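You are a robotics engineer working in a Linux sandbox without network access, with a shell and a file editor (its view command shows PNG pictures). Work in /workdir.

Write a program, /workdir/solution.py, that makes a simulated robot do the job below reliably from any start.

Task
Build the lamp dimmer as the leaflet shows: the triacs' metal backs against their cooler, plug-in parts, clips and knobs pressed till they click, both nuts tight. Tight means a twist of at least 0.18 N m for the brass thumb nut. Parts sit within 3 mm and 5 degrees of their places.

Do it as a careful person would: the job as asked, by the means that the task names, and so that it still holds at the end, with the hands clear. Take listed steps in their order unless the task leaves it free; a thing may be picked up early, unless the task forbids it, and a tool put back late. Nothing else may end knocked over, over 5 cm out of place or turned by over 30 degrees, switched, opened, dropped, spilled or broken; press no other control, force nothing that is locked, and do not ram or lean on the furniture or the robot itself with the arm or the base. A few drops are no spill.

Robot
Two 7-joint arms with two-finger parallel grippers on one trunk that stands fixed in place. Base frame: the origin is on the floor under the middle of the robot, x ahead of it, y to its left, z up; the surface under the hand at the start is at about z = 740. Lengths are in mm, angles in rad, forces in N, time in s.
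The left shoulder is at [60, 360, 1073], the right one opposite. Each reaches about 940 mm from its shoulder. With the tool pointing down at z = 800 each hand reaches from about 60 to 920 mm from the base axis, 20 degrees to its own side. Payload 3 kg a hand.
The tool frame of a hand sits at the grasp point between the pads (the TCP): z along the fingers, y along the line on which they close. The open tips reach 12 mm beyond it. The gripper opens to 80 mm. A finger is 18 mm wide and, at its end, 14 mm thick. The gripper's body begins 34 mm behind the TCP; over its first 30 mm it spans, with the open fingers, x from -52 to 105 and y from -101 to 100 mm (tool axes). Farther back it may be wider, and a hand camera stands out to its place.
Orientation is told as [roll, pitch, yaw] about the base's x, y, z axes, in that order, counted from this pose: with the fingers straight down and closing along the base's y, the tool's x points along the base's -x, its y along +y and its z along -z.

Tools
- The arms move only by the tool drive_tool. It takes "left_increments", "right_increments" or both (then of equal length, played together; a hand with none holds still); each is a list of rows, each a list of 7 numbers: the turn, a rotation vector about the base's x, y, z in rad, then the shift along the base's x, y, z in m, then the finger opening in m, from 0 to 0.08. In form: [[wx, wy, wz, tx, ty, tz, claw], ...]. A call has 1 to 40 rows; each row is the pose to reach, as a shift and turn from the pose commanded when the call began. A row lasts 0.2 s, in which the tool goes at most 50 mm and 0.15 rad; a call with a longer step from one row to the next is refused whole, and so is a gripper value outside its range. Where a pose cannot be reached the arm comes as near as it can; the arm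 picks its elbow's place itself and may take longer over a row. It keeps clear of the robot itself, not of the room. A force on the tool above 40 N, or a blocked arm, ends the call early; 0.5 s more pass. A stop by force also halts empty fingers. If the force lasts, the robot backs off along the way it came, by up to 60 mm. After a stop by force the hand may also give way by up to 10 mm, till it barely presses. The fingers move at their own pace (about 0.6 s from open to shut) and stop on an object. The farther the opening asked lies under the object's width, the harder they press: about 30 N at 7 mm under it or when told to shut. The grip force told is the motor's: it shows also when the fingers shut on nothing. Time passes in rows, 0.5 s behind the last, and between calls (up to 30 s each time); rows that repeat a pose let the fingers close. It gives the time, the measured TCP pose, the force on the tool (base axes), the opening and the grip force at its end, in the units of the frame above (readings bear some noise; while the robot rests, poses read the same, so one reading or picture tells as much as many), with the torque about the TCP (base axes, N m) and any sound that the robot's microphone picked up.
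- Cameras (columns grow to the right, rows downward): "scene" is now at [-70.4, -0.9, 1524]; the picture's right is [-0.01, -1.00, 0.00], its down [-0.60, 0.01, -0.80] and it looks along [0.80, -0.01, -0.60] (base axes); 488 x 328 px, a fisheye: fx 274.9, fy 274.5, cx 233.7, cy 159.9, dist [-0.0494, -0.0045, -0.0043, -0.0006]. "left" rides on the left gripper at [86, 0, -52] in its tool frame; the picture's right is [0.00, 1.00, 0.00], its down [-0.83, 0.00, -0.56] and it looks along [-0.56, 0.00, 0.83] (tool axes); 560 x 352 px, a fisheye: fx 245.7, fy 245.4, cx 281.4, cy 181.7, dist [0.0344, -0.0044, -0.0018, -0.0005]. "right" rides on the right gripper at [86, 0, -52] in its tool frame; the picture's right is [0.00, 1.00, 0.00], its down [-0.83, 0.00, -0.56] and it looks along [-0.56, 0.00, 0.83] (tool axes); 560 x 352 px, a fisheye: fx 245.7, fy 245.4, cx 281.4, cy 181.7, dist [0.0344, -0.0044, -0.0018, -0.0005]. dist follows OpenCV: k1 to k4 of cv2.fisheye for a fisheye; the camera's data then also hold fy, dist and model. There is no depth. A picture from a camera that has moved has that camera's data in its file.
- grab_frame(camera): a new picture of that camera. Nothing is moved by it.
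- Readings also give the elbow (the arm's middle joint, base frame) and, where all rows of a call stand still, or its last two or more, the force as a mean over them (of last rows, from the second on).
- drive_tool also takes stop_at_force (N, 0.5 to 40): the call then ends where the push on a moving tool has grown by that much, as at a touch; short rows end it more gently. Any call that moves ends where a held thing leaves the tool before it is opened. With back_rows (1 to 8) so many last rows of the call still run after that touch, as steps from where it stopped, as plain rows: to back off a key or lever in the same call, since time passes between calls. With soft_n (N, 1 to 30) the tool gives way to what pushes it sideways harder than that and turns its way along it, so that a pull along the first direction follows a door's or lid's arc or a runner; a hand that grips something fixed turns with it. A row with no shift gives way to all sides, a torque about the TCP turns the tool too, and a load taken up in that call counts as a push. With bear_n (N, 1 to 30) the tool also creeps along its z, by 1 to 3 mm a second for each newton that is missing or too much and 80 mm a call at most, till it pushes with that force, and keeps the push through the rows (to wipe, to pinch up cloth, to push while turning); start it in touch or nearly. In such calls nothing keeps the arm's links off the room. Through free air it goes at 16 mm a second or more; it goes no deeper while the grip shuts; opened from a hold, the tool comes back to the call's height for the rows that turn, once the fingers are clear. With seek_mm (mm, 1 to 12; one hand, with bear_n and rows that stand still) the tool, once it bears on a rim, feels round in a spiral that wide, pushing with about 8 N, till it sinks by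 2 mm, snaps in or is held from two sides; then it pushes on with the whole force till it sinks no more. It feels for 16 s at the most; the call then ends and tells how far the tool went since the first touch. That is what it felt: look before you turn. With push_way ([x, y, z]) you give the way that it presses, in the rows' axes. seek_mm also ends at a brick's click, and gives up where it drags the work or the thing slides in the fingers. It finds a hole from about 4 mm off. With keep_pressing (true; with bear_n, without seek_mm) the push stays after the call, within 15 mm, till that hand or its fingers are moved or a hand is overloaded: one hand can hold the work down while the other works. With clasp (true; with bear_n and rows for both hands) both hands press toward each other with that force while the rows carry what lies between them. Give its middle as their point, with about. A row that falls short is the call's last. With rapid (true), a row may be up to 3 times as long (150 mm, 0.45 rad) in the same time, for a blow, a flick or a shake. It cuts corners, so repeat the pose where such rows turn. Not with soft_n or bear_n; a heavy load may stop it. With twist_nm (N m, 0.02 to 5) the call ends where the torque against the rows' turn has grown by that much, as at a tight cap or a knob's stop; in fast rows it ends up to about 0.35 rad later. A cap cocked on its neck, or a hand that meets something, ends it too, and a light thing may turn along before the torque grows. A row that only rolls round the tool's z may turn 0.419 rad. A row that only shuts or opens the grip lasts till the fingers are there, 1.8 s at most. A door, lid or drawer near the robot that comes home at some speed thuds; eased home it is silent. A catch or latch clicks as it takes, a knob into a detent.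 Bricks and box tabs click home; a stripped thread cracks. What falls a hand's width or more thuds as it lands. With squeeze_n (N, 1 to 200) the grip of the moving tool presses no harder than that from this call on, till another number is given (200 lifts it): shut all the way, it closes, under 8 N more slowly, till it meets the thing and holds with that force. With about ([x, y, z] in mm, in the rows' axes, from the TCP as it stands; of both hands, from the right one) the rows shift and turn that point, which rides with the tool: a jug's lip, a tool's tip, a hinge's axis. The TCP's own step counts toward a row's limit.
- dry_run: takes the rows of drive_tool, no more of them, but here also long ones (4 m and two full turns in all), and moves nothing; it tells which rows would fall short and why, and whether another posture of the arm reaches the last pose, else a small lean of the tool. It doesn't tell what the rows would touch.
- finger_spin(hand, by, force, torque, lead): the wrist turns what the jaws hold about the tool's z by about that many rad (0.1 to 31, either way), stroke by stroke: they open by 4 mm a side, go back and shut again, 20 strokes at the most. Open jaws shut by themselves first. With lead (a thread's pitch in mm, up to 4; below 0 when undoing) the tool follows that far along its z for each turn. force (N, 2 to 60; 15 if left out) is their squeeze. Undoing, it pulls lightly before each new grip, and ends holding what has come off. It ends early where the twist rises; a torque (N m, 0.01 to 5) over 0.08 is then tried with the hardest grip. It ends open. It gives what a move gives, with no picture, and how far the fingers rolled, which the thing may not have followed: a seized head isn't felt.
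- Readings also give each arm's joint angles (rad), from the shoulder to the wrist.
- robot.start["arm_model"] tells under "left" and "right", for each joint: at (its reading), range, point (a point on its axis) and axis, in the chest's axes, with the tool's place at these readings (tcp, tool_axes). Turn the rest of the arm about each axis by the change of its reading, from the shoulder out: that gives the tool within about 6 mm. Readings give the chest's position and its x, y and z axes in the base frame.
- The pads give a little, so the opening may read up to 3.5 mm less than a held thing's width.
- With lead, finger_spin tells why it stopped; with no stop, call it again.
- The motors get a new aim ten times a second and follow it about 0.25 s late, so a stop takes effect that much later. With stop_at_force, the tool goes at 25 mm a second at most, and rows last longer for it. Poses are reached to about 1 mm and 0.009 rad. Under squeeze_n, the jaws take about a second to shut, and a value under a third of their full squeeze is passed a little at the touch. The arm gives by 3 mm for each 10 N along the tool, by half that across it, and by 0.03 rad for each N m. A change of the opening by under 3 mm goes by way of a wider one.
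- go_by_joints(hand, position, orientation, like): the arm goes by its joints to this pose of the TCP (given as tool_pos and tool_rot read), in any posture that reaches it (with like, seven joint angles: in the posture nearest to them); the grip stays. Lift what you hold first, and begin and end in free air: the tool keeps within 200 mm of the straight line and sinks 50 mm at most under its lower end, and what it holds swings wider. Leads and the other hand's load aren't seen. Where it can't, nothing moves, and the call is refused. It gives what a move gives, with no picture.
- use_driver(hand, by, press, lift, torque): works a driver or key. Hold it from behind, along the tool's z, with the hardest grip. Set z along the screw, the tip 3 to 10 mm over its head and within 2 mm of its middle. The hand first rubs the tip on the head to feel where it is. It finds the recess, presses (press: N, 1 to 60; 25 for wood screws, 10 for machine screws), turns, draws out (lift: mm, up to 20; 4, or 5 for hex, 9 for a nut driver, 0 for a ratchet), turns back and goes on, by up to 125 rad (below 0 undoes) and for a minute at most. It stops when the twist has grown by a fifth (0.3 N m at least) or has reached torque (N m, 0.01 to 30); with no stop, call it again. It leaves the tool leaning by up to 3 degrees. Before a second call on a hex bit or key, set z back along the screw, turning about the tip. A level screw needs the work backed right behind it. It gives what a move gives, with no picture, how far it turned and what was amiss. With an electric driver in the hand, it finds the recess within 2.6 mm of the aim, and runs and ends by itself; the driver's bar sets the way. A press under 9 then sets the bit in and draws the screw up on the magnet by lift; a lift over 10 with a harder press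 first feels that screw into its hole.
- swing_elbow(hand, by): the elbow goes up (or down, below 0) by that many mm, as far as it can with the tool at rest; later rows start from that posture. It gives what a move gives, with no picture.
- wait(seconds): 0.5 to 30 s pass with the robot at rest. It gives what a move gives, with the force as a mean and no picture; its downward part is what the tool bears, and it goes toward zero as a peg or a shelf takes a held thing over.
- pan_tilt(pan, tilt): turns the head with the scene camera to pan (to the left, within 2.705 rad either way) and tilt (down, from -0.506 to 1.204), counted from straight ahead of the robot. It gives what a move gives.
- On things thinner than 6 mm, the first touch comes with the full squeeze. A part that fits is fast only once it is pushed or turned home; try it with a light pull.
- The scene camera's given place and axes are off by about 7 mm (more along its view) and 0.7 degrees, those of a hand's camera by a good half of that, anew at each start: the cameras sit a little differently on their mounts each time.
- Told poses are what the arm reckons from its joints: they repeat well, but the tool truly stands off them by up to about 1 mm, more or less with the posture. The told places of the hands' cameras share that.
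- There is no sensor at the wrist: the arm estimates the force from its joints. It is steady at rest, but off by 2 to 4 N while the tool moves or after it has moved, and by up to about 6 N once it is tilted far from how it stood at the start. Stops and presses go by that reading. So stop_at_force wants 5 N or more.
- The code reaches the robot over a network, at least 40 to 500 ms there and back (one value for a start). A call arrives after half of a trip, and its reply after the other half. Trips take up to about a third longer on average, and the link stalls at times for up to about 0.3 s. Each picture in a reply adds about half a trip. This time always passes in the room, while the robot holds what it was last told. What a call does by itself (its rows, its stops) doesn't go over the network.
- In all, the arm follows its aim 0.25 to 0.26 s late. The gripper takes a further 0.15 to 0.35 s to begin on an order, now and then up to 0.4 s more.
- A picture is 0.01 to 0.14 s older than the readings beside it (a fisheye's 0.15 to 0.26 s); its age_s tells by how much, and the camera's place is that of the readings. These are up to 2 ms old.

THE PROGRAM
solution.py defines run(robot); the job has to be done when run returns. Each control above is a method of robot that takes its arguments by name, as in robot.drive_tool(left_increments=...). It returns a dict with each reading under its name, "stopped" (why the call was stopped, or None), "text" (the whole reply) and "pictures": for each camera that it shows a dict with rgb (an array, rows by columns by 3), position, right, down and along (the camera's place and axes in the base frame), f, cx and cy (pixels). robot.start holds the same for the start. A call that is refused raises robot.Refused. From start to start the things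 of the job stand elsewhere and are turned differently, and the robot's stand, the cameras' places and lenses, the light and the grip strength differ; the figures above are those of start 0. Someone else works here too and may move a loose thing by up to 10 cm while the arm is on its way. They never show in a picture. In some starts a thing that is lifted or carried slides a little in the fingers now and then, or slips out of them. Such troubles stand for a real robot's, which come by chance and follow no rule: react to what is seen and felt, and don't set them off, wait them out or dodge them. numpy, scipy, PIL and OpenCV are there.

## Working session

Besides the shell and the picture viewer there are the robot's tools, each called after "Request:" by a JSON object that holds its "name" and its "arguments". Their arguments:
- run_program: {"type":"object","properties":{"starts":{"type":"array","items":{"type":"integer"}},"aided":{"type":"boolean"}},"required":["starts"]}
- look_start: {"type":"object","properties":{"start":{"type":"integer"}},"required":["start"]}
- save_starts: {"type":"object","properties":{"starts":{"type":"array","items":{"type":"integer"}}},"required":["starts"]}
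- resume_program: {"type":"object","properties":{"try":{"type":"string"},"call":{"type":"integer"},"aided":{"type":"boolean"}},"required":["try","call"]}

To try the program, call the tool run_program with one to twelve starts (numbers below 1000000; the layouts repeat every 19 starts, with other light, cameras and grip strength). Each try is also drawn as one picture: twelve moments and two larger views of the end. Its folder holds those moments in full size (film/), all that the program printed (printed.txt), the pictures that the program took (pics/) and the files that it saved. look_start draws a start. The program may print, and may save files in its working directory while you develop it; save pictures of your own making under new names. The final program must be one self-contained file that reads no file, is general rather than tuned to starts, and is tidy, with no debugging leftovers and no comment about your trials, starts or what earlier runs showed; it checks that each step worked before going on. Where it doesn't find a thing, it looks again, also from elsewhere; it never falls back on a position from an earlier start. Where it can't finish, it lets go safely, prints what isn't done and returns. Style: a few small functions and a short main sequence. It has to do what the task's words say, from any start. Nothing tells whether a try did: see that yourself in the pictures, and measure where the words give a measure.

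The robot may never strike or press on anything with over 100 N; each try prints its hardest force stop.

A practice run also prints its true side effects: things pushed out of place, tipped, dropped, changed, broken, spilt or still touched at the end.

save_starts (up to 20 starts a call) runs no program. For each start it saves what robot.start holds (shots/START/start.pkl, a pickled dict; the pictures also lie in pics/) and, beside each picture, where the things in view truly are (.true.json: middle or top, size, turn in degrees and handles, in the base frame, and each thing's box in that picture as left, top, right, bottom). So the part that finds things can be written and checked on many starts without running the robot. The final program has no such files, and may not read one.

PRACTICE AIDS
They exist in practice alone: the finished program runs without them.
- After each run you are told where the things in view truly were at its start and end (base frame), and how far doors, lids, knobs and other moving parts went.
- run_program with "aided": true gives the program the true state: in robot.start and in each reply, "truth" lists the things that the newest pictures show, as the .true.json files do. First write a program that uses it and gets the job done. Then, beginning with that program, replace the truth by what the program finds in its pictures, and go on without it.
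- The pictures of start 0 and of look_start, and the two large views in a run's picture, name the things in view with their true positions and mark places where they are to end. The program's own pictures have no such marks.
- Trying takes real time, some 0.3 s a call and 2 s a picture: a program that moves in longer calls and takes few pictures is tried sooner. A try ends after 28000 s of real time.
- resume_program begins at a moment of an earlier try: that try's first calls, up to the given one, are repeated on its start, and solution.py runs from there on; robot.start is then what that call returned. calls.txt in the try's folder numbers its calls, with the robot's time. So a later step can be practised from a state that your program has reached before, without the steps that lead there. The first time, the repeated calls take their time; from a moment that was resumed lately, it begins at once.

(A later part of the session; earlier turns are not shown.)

View /workdir/tmp/a.png

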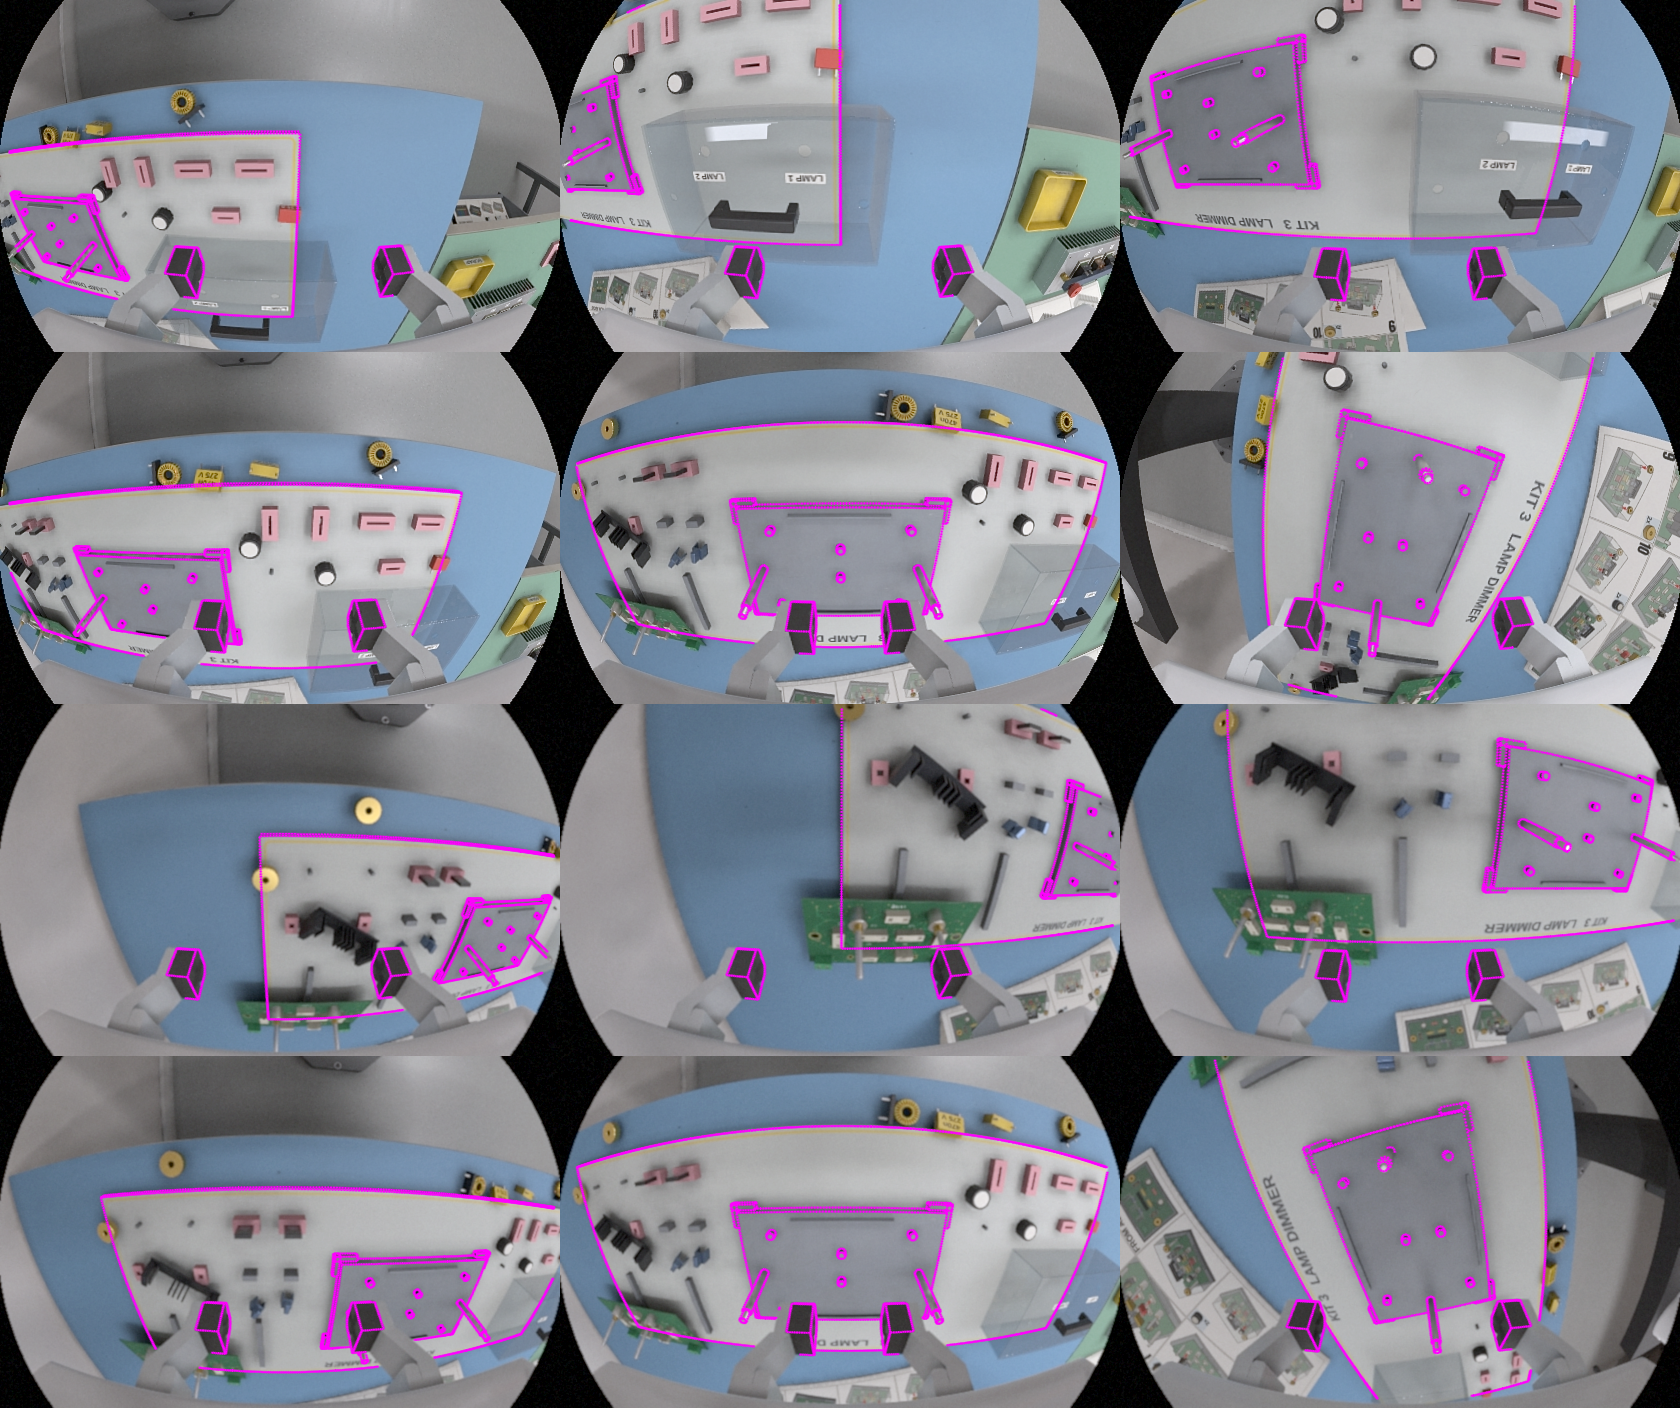

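View /workdir/tmp/b.png

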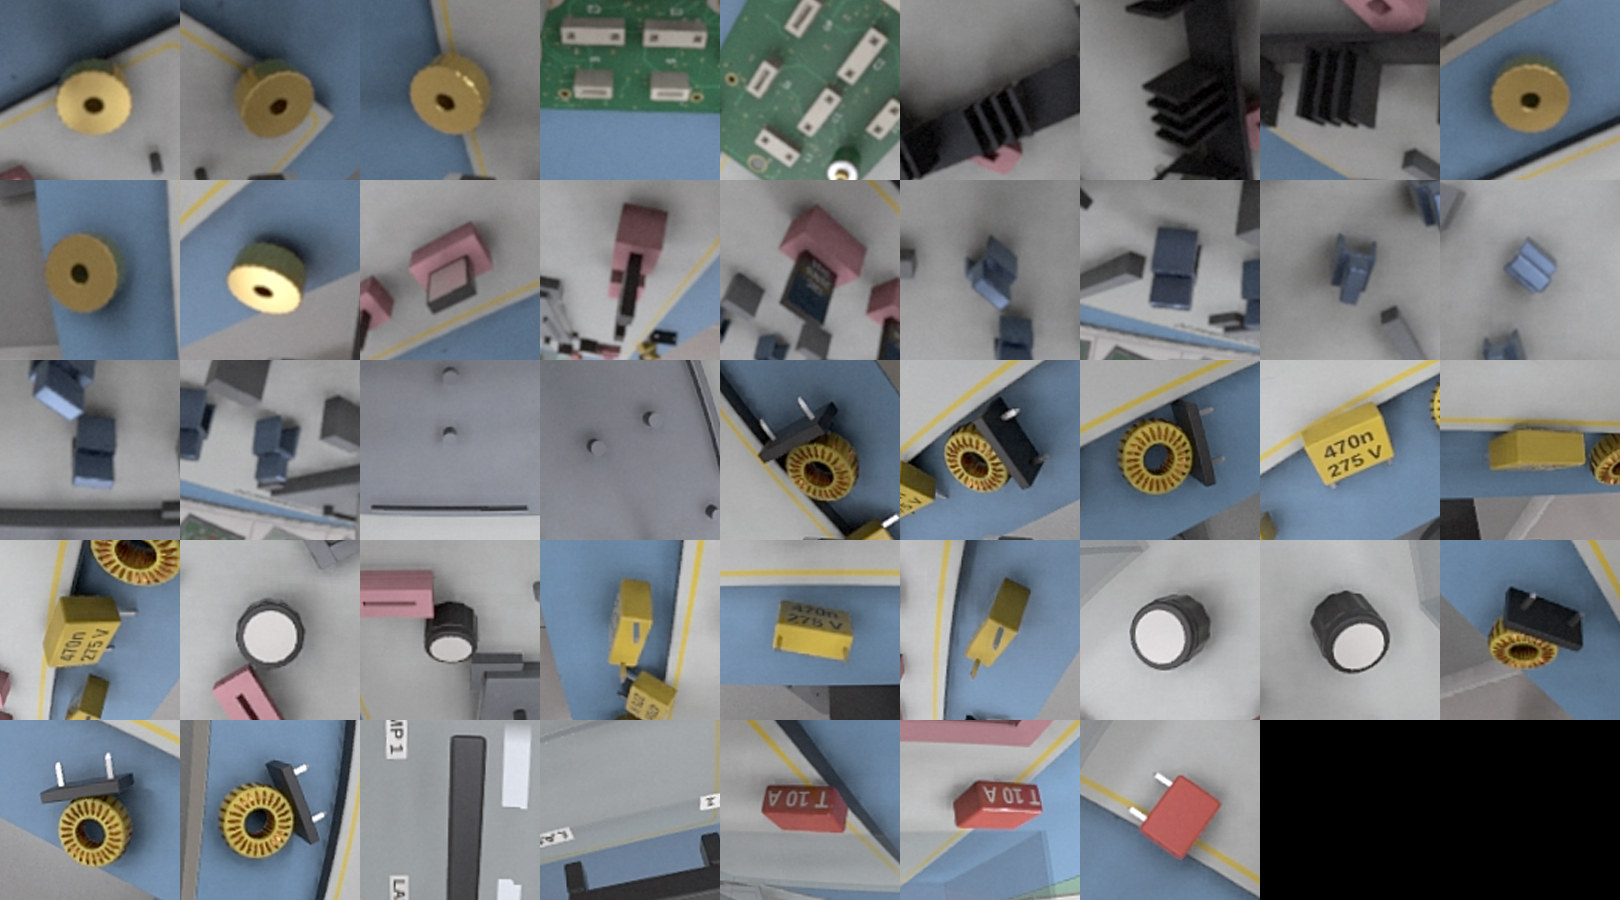

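```bash
cd /workdir; wc -l src/*.py dev/*.py; cat src/a_geom.py src/b_shapes.py
```

```text
  199 src/a_geom.py
   79 src/b_shapes.py
  127 src/c_vision.py
  132 src/e_arm.py
  207 src/f_cell.py
   43 dev/ba.py
    5 dev/build.py
   26 dev/collect.py
   38 dev/kin0.py
   57 dev/lib.py
   28 dev/record.py
   24 dev/rob0.py
   49 dev/util.py
    9 dev/v5.py
 1023 total
"""Builds the lamp dimmer of the leaflet with two arms.

Every part is known as a few coloured convex solids. Parts are found by their colours and measured by
their edges in the pictures of the hand cameras. Grips are chosen for clearance and reach, and a part
that lies on its side is passed from hand to hand. Lengths are in mm, poses are 4 x 4 matrices.
"""
import functools
import itertools
import warnings

import cv2
import numpy as np
from scipy.spatial import ConvexHull, cKDTree
from scipy.spatial.transform import Rotation

RANDOM = np.random.default_rng(0)


class Trouble(Exception):
    """A step did not work out."""


# ---------------------------------------------------------------- poses

def pose(place=(0, 0, 0), axes=np.eye(3)):
    T = np.eye(4)
    T[:3, :3], T[:3, 3] = axes, place
    return T


def shift(x=0, y=0, z=0):
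    return pose((x, y, z))


def turn(axis, degrees):
    return pose(axes=Rotation.from_euler(axis, degrees, degrees=True).as_matrix())


def nudge(step):
    """The poses for steps of three shifts and a rotation vector."""
    step = np.asarray(step, float)
    T = np.zeros(step.shape[:-1] + (4, 4))
    T[..., :3, :3] = Rotation.from_rotvec(step[..., 3:]).as_matrix()
    T[..., :3, 3], T[..., 3, 3] = step[..., :3], 1
    return T


def inv(T):
    return np.linalg.inv(T)


def apply(T, points):
    return points @ np.swapaxes(T[..., :3, :3], -1, -2) + T[..., None, :3, 3]


def norm(v):
    return np.sqrt(np.einsum('...i,...i->...', v, v))


def unit(v):
    return v / np.maximum(norm(v), 1e-9)[..., None]


def apart(A, B):
    """The distance in mm and the angle in degrees between two poses."""
    cosine = (np.einsum('...ij,...ij->...', A[..., :3, :3], B[..., :3, :3]) - 1) / 2
    return norm(A[..., :3, 3] - B[..., :3, 3]), np.degrees(np.arccos(np.clip(cosine, -1, 1)))


def directions(count):
    """Unit vectors spread evenly over the sphere."""
    z, around = 1 - (2 * np.arange(count) + 1) / count, np.arange(count) * 2.39996
    return np.c_[np.sqrt(1 - z * z) * np.cos(around), np.sqrt(1 - z * z) * np.sin(around), z]


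# ---------------------------------------------------------------- solids

class Solid:
    """The convex hull of some corners, in one colour. Faint solids are not used for measuring."""

    def __init__(self, corners, colour, faint=False):
        self.corners, self.colour, self.faint = np.array(corners, float), colour, faint
        hull = ConvexHull(self.corners)
        self.planes = np.unique(hull.equations.round(5) + 0., axis=0)
        self.middle = (self.corners.min(0) + self.corners.max(0)) / 2
        self.radius = norm(self.corners - self.middle).max()
        self.triangles, self.normals = self.corners[hull.simplices], hull.equations[:, :3]
        self.edges = [(*self.corners[np.delete(hull.simplices[i], k)], self.normals[i], self.normals[j])
                      for i, others in enumerate(hull.neighbors) for k, j in enumerate(others)
                      if j > i and self.normals[i] @ self.normals[j] < .9999]

    def distance(self, points):
        """About how far points lie outside; below zero inside."""
        return (self.planes[:, :3] @ points.T + self.planes[:, 3:]).max(0)

    def moved(self, T):
        return Solid(apply(T, self.corners), self.colour, self.faint)

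    def entry(self, origin, rays):
        """How far the rays run till they enter; infinite where they miss or start close by."""
        slope = self.planes[:, :3] @ rays.T + 1e-12
        run = -(self.planes[:, :3] @ np.atleast_2d(origin).T + self.planes[:, 3:]) / slope
        enter, leave = np.where(slope < 0, run, -np.inf).max(0), np.where(slope > 0, run, np.inf).min(0)
        return np.where((enter < leave) & (enter > 20), enter, np.inf)


def box(x, y, width, depth, low, high, colour, faint=False):
    return Solid(list(itertools.product((x - width / 2, x + width / 2), (y - depth / 2, y + depth / 2), (low, high))),
                 colour, faint)


def drum(x, y, diameter, low, high, colour, faint=False):
    around = np.linspace(0, 2 * np.pi, 20 if diameter > 10 and not faint else 12, endpoint=False)
    return Solid([(x + diameter / 2 * np.cos(a), y + diameter / 2 * np.sin(a), z) for a in around for z in (low, high)],
                 colour, faint)


class Shape:
    """Solids in one frame, with sample points on their edges and faces."""

    def __init__(self, solids, spacing=1.5):
        self.solids, self.spacing = solids, spacing
        self.corners = np.vstack([s.corners for s in solids])
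        self.middle = (self.corners.min(0) + self.corners.max(0)) / 2
        self.radius = norm(self.corners - self.middle).max()
        self.edges = self.dotted([s for s in solids if not s.faint], spacing)
        self.wire = self.dotted(solids, max(spacing, 3))[:, 0]

    @staticmethod
    def dotted(solids, spacing):
        """Points along the edges, each with its edge's direction and the normals of the two faces."""
        a, b, left, right = np.array([edge for s in solids for edge in s.edges]).reshape(-1, 4, 3).swapaxes(0, 1)
        count = np.ceil(norm(b - a) / spacing).astype(int)
        edge = np.repeat(np.arange(len(count)), count)
        share = (np.arange(len(edge)) - (np.cumsum(count) - count)[edge] + .5) / count[edge]
        return np.stack([a[edge] + (b - a)[edge] * share[:, None], unit(b - a)[edge], left[edge], right[edge]], 1)

    def cast(self, origin, rays):
        """The distance and the colour of what each ray meets first; glass lets rays pass."""
        depth, colour = np.full(len(rays), np.inf), np.full(len(rays), COLOUR['unknown'])
        for solid in self.solids:
            offset = solid.middle - origin
            along = (offset * rays).sum(-1) if offset.ndim > 1 else rays @ offset
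            near = np.flatnonzero((offset * offset).sum(-1) - along * along < solid.radius ** 2)
            if len(near) and solid.colour != 'glass':
                run = solid.entry(origin[near] if origin.ndim > 1 else origin, rays[near])
                first = run < depth[near]
                depth[near[first]], colour[near[first]] = run[first], COLOUR[solid.colour]
        return depth, colour


class Thing:
    """A shape at a pose."""

    def __init__(self, shape, T):
        self.shape, self.T = shape, T

    @property
    def middle(self):
        return self.T[:3, :3] @ self.shape.middle + self.T[:3, 3]


def cast(things, origin, rays):
    """The distance and the colour of what each ray meets first among the things."""
    depth, colour = np.full(len(rays), np.inf), np.full(len(rays), COLOUR['unknown'])
    for thing in things:
        offset = thing.middle - origin
        along = (offset * rays).sum(-1) if offset.ndim > 1 else rays @ offset
        near = np.flatnonzero((offset * offset).sum(-1) - along * along < thing.shape.radius ** 2)
        if len(near):
            start = ((origin[near] if origin.ndim > 1 else origin) - thing.T[:3, 3]) @ thing.T[:3, :3]
            run, met = thing.shape.cast(start, rays[near] @ thing.T[:3, :3])
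            first = run < depth[near]
            depth[near[first]], colour[near[first]] = run[first], met[first]
    return depth, colour


def gaps(shape, poses, things, limit=8.):
    """How far the shape stays from the things at each of its poses, up to a limit; below zero it cuts in."""
    gap = np.full(len(poses), float(limit))
    corners = apply(poses, shape.corners)
    low, high = corners.min((0, 1)) - limit, corners.max((0, 1)) + limit
    things = [t for t in things if norm(t.middle - np.clip(t.middle, low, high)) < t.shape.radius]
    wire = np.vstack([apply(t.T, t.shape.wire) for t in things] + [np.zeros((0, 3))]).astype(np.float32)
    back = inv(poses)
    for solid in shape.solids:
        span = apply(poses, solid.corners)
        near = wire[((wire > span.min((0, 1)) - limit) & (wire < span.max((0, 1)) + limit)).all(1)]
        if len(near):
            planes = (solid.planes @ back).astype(np.float32)
            gap = np.minimum(gap, (planes[..., :3] @ near.T + planes[..., 3:]).max(1).min(1))
    owner = np.repeat(np.arange(len(poses)), len(shape.corners))
    for thing in things:
        points = apply(inv(thing.T), corners.reshape(-1, 3))
        near = np.flatnonzero(((points > thing.shape.corners.min(0) - limit)
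                               & (points < thing.shape.corners.max(0) + limit)).all(1))
        for solid in thing.shape.solids if len(near) else []:
            np.minimum.at(gap, owner[near], solid.distance(points[near]))
    return gap


# ---------------------------------------------------------------- what things look like
# Typical red, green and blue of each material where the kitting mat is 1, 1, 1.

TINTS = dict(
    unknown=(.7, .7, .7), glass=(.7, .7, .7), metal=(.7, .7, .7), mat=(1, 1, 1), table=(.5, .72, .98),
    pink=(1.1, .68, .8), grey=(.58, .58, .68), black=(.12, .12, .13), blue=(.25, .33, .5), green=(.15, .42, .22),
    white=(1.15, 1.1, 1.05), yellow=(1, .78, .15), red=(.9, .18, .15), brass=(.9, .65, .2), coil=(.6, .4, .1),
    pad=(.25, .25, .25), hand=(.9, .9, .95), paper=(1, 1, 1))
COLOUR = {name: k for k, name in enumerate(TINTS)}
TINT = np.array(list(TINTS.values()))
BOTH = (-1, 1)

# The kit's frame lies on the mat under the base: x along the base, y to its back, z up.
KIT = Shape(
    [box(0, 0, 759, 298.6, -8, 0, 'mat'), box(0, 0, 210.8, 141, 0, 11.8, 'grey')]
    + [solid for s in BOTH for solid in (drum(85 * s, 0, 8.6, 12, 76.6, 'metal'), drum(85 * s, 0, 6, 76.6, 87.7, 'metal'),
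                                         box(0, 61 * s, 100, 2, 12, 16, 'grey', faint=True))]
    + [solid for s in BOTH for t in BOTH for solid in (box(109.5 * s, 64.7 * t, 6, 25.6, 0, 7, 'grey'),
                                                       box(99.7 * s, 74.5 * t, 25.6, 6, 0, 7, 'grey'))]
    + [drum(x, y, 7.7, 12, 20, 'grey') for x, y in ((-70, -48), (70, -48), (-70, 48), (70, 48), (0, -27), (0, 8))], 3)
HOLDERS = [Shape([solid], 3) for solid in (
    [box(x, -115, 26, 15.2, 0, 13.5, 'pink') for x in (160, 205)]
    + [box(x, -51.5, 14, 22, 0, 10, 'pink') for x in (263, 347)]
    + [box(x, -112, 16, 33.4, 0, 10.5, 'pink') for x in (-160, -210)]
    + [box(x, -115, 38, 15.4, 0, 10.5, 'pink') for x in (-270, -330)]
    + [box(-300, -58, 30.8, 15.8, 0, 10.5, 'pink')]
    + [box(x, -55, 15.4, 7.3, 0, 15.5, 'grey') for x in (160, 205)]
    + [drum(x, -115, 5, 0, 9, 'grey', faint=True) for x in (265, 325)]
    + [drum(x, -52, 4.5, 0, 6.5, 'grey', faint=True) for x in (-160, -220)]
    + [box(x, 70, 8, 100, 0, 10, 'grey') for x in (192, 328)])]
TABLE = Shape([box(0, 100, 1060, 640, -60, -8, 'table', faint=True)], 500)
WALL = Shape([box(790, 0, 400, 3000, -200, 1200, 'unknown', faint=True)], 500)
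LEAFLET = Shape([Solid([(x, y, z) for x in (-210, 210) for y, z in ((0, 0), (101.6, 279), (200, 0))], 'paper')], 8)

# The parts' frames lie as the kit's does once they are built in; z is 0 where they rest.
BOARD = Shape(
    [box(0, 0, 189.8, 119.8, -1.6, 0, 'green'), box(0, -43, 24.2, 10.3, 0, 9.1, 'white')]
    + [solid for s in BOTH for solid in (
        box(21 * s, -11, 31.8, 10.3, 0, 9.1, 'white'), box(58 * s, -4, 12.3, 27.2, 0, 9.1, 'white'),
        box(22 * s, 26, 21.2, 9.2, 0, 14, 'white'), box(76 * s, 46, 21.6, 13.6, 0, 14.5, 'green'),
        drum(40 * s, -43, 17.8, 0, 17.5, 'metal'), drum(40 * s, -43, 6, 17.5, 73, 'metal'),
        drum(84.8 * s, 0, 13.8, 0, .1, 'brass'), drum(42 * s, 43.6, 8.5, 0, .1, 'brass'))], 3)
TRIAC = Shape([box(0, 0, 16, 5, 0, 21, 'black'), box(0, 2.5, 13, .2, 2, 19, 'metal')]
              + [box(x, 0, 1.2, .8, -12, 0, 'metal') for x in (-5.4, 0, 5.4)])
COOLER = Shape(
    [box(0, -10.5, 92, 3, 15, 35, 'black')]
    + [box(x * s, 1.5, 1.5, 21, 15, 31, 'black') for x in (3, 9, 34) for s in BOTH]
    + [solid for s in BOTH for solid in (box(42 * s, 1.5, 8, 21, 0, 31, 'black'), drum(42 * s, 2.5, 3.6, -8, 0, 'metal'))], 2)
CLIP = Shape([box(0, 0, 14, 5, 15, 25.5, 'blue'), box(0, 0, 14, 12, 13.5, 15, 'blue')]
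             + [Solid([(x, y * s, z) for x in (-7, 7) for y, z in ((4.5, 14), (6, 14), (5.5, 0), (7, 0))], 'blue') for s in BOTH])
CHOKE = Shape([box(0, 0, 15, 28, 0, 3, 'black'), drum(0, 0, 26, -6, 6, 'coil').moved(shift(z=16) @ turn('y', 90))]
              + [box(0, 9 * s, 1.5, 1.5, -8, 0, 'metal') for s in BOTH])
CAPACITOR = Shape([box(0, 0, 26, 10, 0, 19, 'yellow')] + [box(11.25 * s, 0, 1.5, 1.5, -8, 0, 'metal') for s in BOTH])
FUSE = Shape([box(0, 0, 24, 10, 0, 18, 'red')] + [box(7 * s, 0, 1.5, 1.5, -8, 0, 'metal') for s in BOTH])
COVER = Shape([box(0, 0, 205.2, 134.8, 0, 68, 'glass'), box(0, 7, 67, 11.6, 83, 92.7, 'black')]
              + [solid for s in BOTH for solid in (box(29.7 * s, 7, 7.5, 11.6, 68, 83, 'black'),
                                                   box(40 * s, -20.6, 30.4, 8.4, 68, 68.2, 'white'))], 3)
NUT = Shape([drum(0, 0, 26, 5, 15, 'brass'), drum(0, 0, 14, 0, 5, 'brass')])
KNOB = Shape([drum(0, 0, 23, 0, 16.6, 'black'), drum(0, 0, 17, 16.6, 17, 'white')])

# The hand in its tool frame; a finger's frame lies on the face of its pad.
TIP = [(x * s, z) for s in BOTH for x, z in ((8.8, -5.2), (8.8, 9.1), (5.7, 12.1))]
FINGER = [Solid([(x, y, z) for x, z in TIP for y in (0, 9.2)], 'pad'),
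          Solid([(x, y, z) for x, z in TIP for y in (9.2, 14)], 'hand', faint=True),
          Solid([(9.5 * s, y, z) for s in BOTH for y, z in ((6, -5.2), (15, -5.2), (16, -22), (26, -22))], 'hand', faint=True),
          box(0, 18, 21, 17, -34, -22, 'hand', faint=True)]
PALM = [Solid([(x * s, 101 * t, z) for s in BOTH for t in BOTH for x, z in ((18, -34), (21, -60), (31, -112))], 'hand', faint=True),
        box(-38, 0, 28, 32, -83, -43, 'hand', faint=True), box(87.5, 0, 35, 28, -85, -48, 'hand', faint=True),
        box(50, 0, 60, 28, -105, -78, 'hand', faint=True), box(0, 0, 150, 150, -168, -112, 'hand', faint=True),
        box(0, 0, 100, 100, -290, -168, 'hand', faint=True)]
LINK = Shape([Solid(directions(20) * 78, 'hand', faint=True)], 40)


@functools.lru_cache(maxsize=None)
def hand(width):
    """The whole hand at an opening."""
    return Shape([solid.moved(turn('z', side) @ shift(y=width / 2)) for side in (0, 180) for solid in FINGER] + PALM, 1)
```

```bash
cd /workdir; cat src/c_vision.py src/e_arm.py
```

```text
# ---------------------------------------------------------------- pictures

class View:
    """A picture with its camera's pose and the robot's hands as they stood in it."""

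    def __init__(self, picture, T, hands, white):
        self.rgb = picture['rgb'].astype(np.float32) / np.float32(white)
        self.T, self.hands = T, hands
        self.focal, self.centre = np.array([picture['f'], picture['fy']]), np.array([picture['cx'], picture['cy']])
        self.bend = np.r_[picture['dist'][::-1], 1]

    @property
    def eye(self):
        return self.T[:3, 3]

    def pixels(self, points):
        """Where points of the camera's frame show."""
        radius = np.maximum(np.hypot(points[..., 0], points[..., 1]), 1e-9)
        angle = np.arctan2(radius, points[..., 2])
        return self.centre + self.focal * points[..., :2] * (angle * np.polyval(self.bend, angle ** 2) / radius)[..., None]

    def project(self, points):
        return self.pixels((points - self.eye) @ self.T[:3, :3])

    def rays(self, pixels):
        flat = (pixels - self.centre) / self.focal
        angle = bent = norm(flat)
        for _ in range(3):
            angle = bent / np.polyval(self.bend, angle ** 2)
        return np.concatenate([unit(flat) * np.sin(angle)[..., None], np.cos(angle)[..., None]], -1) @ self.T[:3, :3].T

    def shows(self, pixels, rim=4):
        size = np.array(self.rgb.shape[1::-1])
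        return ((pixels > rim) & (pixels < size - 1 - rim)).all(-1) & (norm(pixels - self.centre) < 278 - rim)

    def colours(self, pixels):
        """The colours at a table of pixel positions."""
        return cv2.remap(self.rgb, pixels.astype(np.float32), None, cv2.INTER_CUBIC, borderMode=cv2.BORDER_REPLICATE)


# ---------------------------------------------------------------- measuring by edges

def outline(view, thing, others, most=500):
    """The thing's edges that the view shows: points in its frame, pixels, normals, expected contrasts."""
    eye = (view.eye - thing.T[:3, 3]) @ thing.T[:3, :3]
    point, tangent, left, right = thing.shape.edges.swapaxes(0, 1)
    faces_a, faces_b = ((eye - point) * left).sum(1) > 0, ((eye - point) * right).sum(1) > 0
    glass = thing.shape.solids[0].colour == 'glass'
    keep = np.flatnonzero((faces_a != faces_b) | ((faces_a | glass) & ((left * right).sum(1) < .8)))
    world = apply(thing.T, point[keep])
    pixel = view.project(world)
    along = view.project(world + tangent[keep] @ thing.T[:3, :3].T * .1) - pixel
    inside = np.flatnonzero(view.shows(pixel) & (norm(along) > .04 * view.focal[0] / norm(world - view.eye)))
    inside = inside[::len(inside) // most + 1]
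    point, world, pixel, normal = point[keep][inside], world[inside], pixel[inside], unit(along[inside]) @ [[0, 1], [-1, 0]]
    rays = view.rays(np.vstack([pixel + normal * side for side in (-.9, 0, .9)]))
    depth, colour = (a.reshape(3, -1) for a in cast([thing, *others], view.eye, rays))
    free = depth[1] > norm(world - view.eye) - 1
    contrast = TINT[colour[2]] - TINT[colour[0]]
    contrast[(colour[[0, 2]] <= COLOUR['metal']).any(0)] = 0
    return point[free], pixel[free], normal[free], contrast[free]


def match(view, pixel, normal, contrast, reach):
    """How far along its normal the best edge of the picture lies from each point, and how clear it is."""
    steps = np.arange(-reach - 1.5, reach + 1.75, .5)
    line = pixel[:, None] + normal[:, None] * steps[:, None]
    side = (normal @ [[0, -1], [1, 0]])[:, None]
    strip = sum(view.colours(line + side * k) for k in (-1, 0, 1)) / 3
    slope = strip[:, 3:-1] + strip[:, 4:] - strip[:, 1:-3] - strip[:, :-4]
    size = norm(contrast)[:, None]
    answer = np.where(size > .1, np.einsum('nsc,nc->ns', slope, unit(contrast)), .6 * norm(slope))
    peak = (answer[:, 1:-1] >= answer[:, :-2]) & (answer[:, 1:-1] > answer[:, 2:])
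    clear = np.clip(answer[:, 1:-1] * peak / (.25 + .5 * size), 0, None)
    clear = clear ** 2 / (clear ** 2 + .1)
    best = (clear * (1 - .5 * (steps[3:-3] / reach) ** 2)).argmax(1)
    row = np.arange(len(best))
    a, b, c = (answer[row, best + k] for k in range(3))
    offset = steps[3:-3][best] + .25 * np.clip((c - a) / np.maximum(2 * b - a - c, 1e-6), -1, 1)
    return offset, clear[row, best]


def adjust(sights, spread, reaches):
    """Finds the step that lays model edges on picture edges, and how well they then agree.

    sights(step) lists (view, camera's pose, thing, things round it); spread is how large each number
    of the step may be expected to be; reaches are the search widths in pixels, round by round."""
    step, spread = np.zeros(len(spread)), np.asarray(spread, float)
    for reach in reaches:
        found = []
        for view, camera, thing, others in sights(step):
            kept, view.T = view.T, camera
            point, pixel, normal, contrast = outline(view, thing, others)
            view.T = kept
            offset, clear = match(view, pixel, normal, contrast, reach) if len(point) else (np.zeros(0),) * 2
            found.append((point, pixel + normal * offset[:, None], normal, clear))

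        def misses(trial):
            return np.concatenate([((view.pixels(apply(inv(camera) @ thing.T, point)) - target) * normal).sum(1)
                                   for (view, camera, thing, _), (point, target, normal, _) in zip(sights(trial), found)])

        clear, miss = np.concatenate([f[3] for f in found]), misses(step)
        slopes = np.array([(misses(step + row) - miss) * 1e3 for row in np.diag(spread * 1e-3)]).T
        change = np.zeros(len(step))
        for width in np.array([.8, .6, .45, .35, .3, .3]) * reach:
            weight = clear / (1 + ((miss + slopes @ change) / width) ** 2) ** 2 * 4 / reach ** 2
            curvature = slopes.T * weight @ slopes + np.eye(len(step))
            change = -np.linalg.solve(curvature, slopes.T * weight @ miss + step / spread)
        step, miss = step + change * spread, miss + slopes @ change
    return step, clear / (1 + (miss / .8) ** 4)


def measure(thing, views, others, mm=3., degrees=6., reaches=(4, 3, 2, 2)):
    """The thing's pose as its edges give it, and the evidence of each edge point."""
    centre = shift(*thing.shape.middle)

    def moved(step):
        return thing.T @ centre @ nudge(step) @ inv(centre)

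    def sights(step):
        trial = Thing(thing.shape, moved(step))
        return [(view, view.T, trial, others + view.hands) for view in views]

    step, evidence = adjust(sights, np.r_[np.ones(3) * mm, np.ones(3) * np.radians(degrees)], reaches)
    return moved(step), evidence


# ---------------------------------------------------------------- arms

DOWN = pose(axes=np.diag([-1., 1., -1.]))


class Arm:
    """One arm: its kinematics, its moves and its camera."""

    def __init__(self, robot, side):
        self.robot, self.side, self.sign = robot, side, 1 if side == 'left' else -1
        model, chest = robot.start['arm_model'][side], pose(robot.start['chest position'], np.array(robot.start['chest axes']).T)
        self.zero, self.limits = np.array(model['at']), np.array(model['range'])
        self.pivots, self.axes = apply(chest, np.array(model['point'])), unit(np.array(model['axis']) @ chest[:3, :3].T)
        self.rest = chest @ pose(model['tcp'], np.array(model['tool_axes']).T)
        self.cross = np.cross(np.eye(3), self.axes[:, None])
        self.read(robot.start)
        self.aim, self.opening = self.T, self.width
        self.mount = inv(self.T) @ camera_pose(robot.start['pictures'][side])
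        self.white = np.ones(3)
        self.held, self.grip = None, np.eye(4)

    def read(self, reply):
        def value(name):
            return np.array(reply[f'{self.side}_{name}'], float)
        self.reply, self.q, self.width = reply, value('joint angles'), float(value('width'))
        self.T = pose(value('tool_pos'), Rotation.from_euler('xyz', value('tool_rot')).as_matrix()) @ DOWN
        self.force = value('ft_force')
        if getattr(self, 'held', None):
            self.held.T = self.T @ self.grip
        return reply

    def frames(self, q):
        """For rows of joint angles: the tool's poses, the joints' places and their axes."""
        angle = (q - self.zero)[..., None, None]
        steps = np.zeros(q.shape + (4, 4))
        steps[..., :3, :3] = np.eye(3) + np.sin(angle) * self.cross + (1 - np.cos(angle)) * (self.cross @ self.cross)
        steps[..., :3, 3], steps[..., 3, 3] = self.pivots - (steps[..., :3, :3] @ self.pivots[..., None])[..., 0], 1
        for k in range(1, 7):
            steps[:, k] = steps[:, k - 1] @ steps[:, k]
        turns = steps[..., :3, :3]
        return steps[:, 6] @ self.rest, (turns @ self.pivots[..., None])[..., 0] + steps[..., :3, 3], (turns @ self.axes[..., None])[..., 0]

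    def solve(self, poses, near=None):
        """Joint angles for each pose, with the elbow up, and a cost that is infinite out of reach."""
        seeds = np.array([[0, .3, 0, 1.8, 0, 1.2, roll] for roll in (-2.7, -.8, 1.1)])
        q = np.tile(seeds, (len(poses), 1)) if near is None else np.array(np.broadcast_to(near, (len(poses), 7)))
        goal = np.repeat(poses, len(q) // len(poses), 0)
        low, high = self.limits[:, 0] + .12, self.limits[:, 1] - .12
        low[3] = .7
        liked, stiff = np.array([0, 0, 0, 2, 0, 1.1, -.8]), np.array([.05, .02, 1, .02, .05, .05, .01])
        for damping in np.geomspace(.02, 2e-5, 22):
            tool, pivots, axes = self.frames(q)
            twist = np.cross(tool[:, :3, :3], goal[:, :3, :3], axis=1).sum(2) / 2
            miss = np.c_[(goal[:, :3, 3] - tool[:, :3, 3]) / 300, unit(twist) * np.radians(apart(tool, goal)[1])[:, None]]
            slopes = np.concatenate([np.cross(axes, tool[:, None, :3, 3] - pivots) / 300, axes], 2)
            over = q - np.clip(q, low + .15, high - .15)
            weight = damping * (stiff + .2 + 20 * (over != 0))
            pull = damping * (stiff * (liked - q) - 20 * over)
            step = np.linalg.solve(slopes @ slopes.swapaxes(1, 2) + weight[:, None] * np.eye(7),
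                                   slopes @ miss[..., None] + pull[..., None])[..., 0]
            q = np.clip(q + step * np.minimum(1, .5 / (np.abs(step).max(1, keepdims=True) + 1e-9)), low, high)
        mm, degrees = apart(self.frames(q)[0], goal)
        cost = np.abs(q[:, 2]) + .1 * np.abs(q - self.q).sum(1) + 3 * np.abs(q - np.clip(q, low + .25, high - .25)).sum(1)
        cost = np.where((mm < 1.5) & (degrees < .5), cost, np.inf).reshape(len(poses), -1)
        row, best = np.arange(len(poses)), cost.argmin(1)
        return q.reshape(len(poses), -1, 7)[row, best], cost[row, best]

    def links(self, q):
        """Poses of balls that cover the arm from the elbow to the wrist."""
        pivots = self.frames(q)[1]
        places = pivots[:, 3, None] + (pivots[:, 5] - pivots[:, 3])[:, None] * np.linspace(0, 1, 6)[:, None]
        return nudge(np.concatenate([places, 0 * places], 2).reshape(-1, 6))

    def body(self):
        """The hand and the arm as things."""
        return [Thing(hand(round(self.width * 2) / 2), self.T)] + [Thing(LINK, T) for T in self.links(self.q[None])]

    def room(self, q, things, limit=25., tools=None, load=True):
        """How far the hand, its load and the arm stay from the things at rows of joint angles."""
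        tools = self.frames(q)[0] if tools is None else tools
        gap = np.minimum(gaps(hand(round(self.opening)), tools, things, limit),
                         gaps(LINK, self.links(q), things, limit).reshape(len(q), -1).min(1))
        if self.held and load:
            gap = np.minimum(gap, gaps(self.held.shape, tools @ self.grip, things, limit))
        return gap

    def swing(self, T, q):
        """Goes to a pose by the joints."""
        with warnings.catch_warnings():
            warnings.simplefilter('ignore')
            angles = Rotation.from_matrix((T @ DOWN)[:3, :3]).as_euler('xyz')
        try:
            reply = self.read(self.robot.go_by_joints(hand=self.side, position=T[:3, 3].tolist(),
                                                      orientation=angles.tolist(), like=q.tolist()))
        except self.robot.Refused as refusal:
            raise Trouble(f'the {self.side} arm cannot go there: {refusal}')
        self.aim = self.T if reply['stopped'] else T
        if reply['stopped']:
            raise Trouble(f'the {self.side} arm was stopped: {reply["stopped"]}')

    def move(self, *poses, opening=None, pace=35., rest=0, **options):
        """Drives the tool along straight lines through the poses; returns the reply."""
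        self.opening = self.opening if opening is None else float(np.clip(opening, 0, 80))
        start, path = self.aim, [self.aim]
        for T in poses:
            last = path[-1]
            spin = Rotation.from_matrix(T[:3, :3] @ last[:3, :3].T).as_rotvec()
            count = int(max(norm(T[:3, 3] - last[:3, 3]) / pace, norm(spin) / .12)) + 1
            path += [pose(last[:3, 3] + (T[:3, 3] - last[:3, 3]) * k, Rotation.from_rotvec(spin * k).as_matrix() @ last[:3, :3])
                     for k in np.arange(1, count + 1) / count]
        rows = [[*Rotation.from_matrix(T[:3, :3] @ start[:3, :3].T).as_rotvec().tolist(),
                 *((T[:3, 3] - start[:3, 3]) / 1000).tolist(), self.opening / 1000]
                for T in (path[1:] or path) + path[-1:] * rest]
        if len(rows) > 40:
            raise Trouble('the way is too long for one move')
        reply = self.read(self.robot.drive_tool(**{f'{self.side}_increments': rows}, **options))
        gave_way = reply['stopped'] or 'bear_n' in options or 'soft_n' in options or apart(self.T, path[-1])[0] > 8
        self.aim = self.T if gave_way else path[-1]
        return reply

    def look(self, hands):
        picture = self.robot.grab_frame(camera=self.side)['pictures'][self.side]
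        view = View(picture, self.T @ self.mount, hands, self.white)
        view.arm, view.tool = self, self.T
        return view


def camera_pose(picture):
    u, _, v = np.linalg.svd(np.array([picture['right'], picture['down'], picture['along']]).T)
    return pose(picture['position'], u @ v)
```

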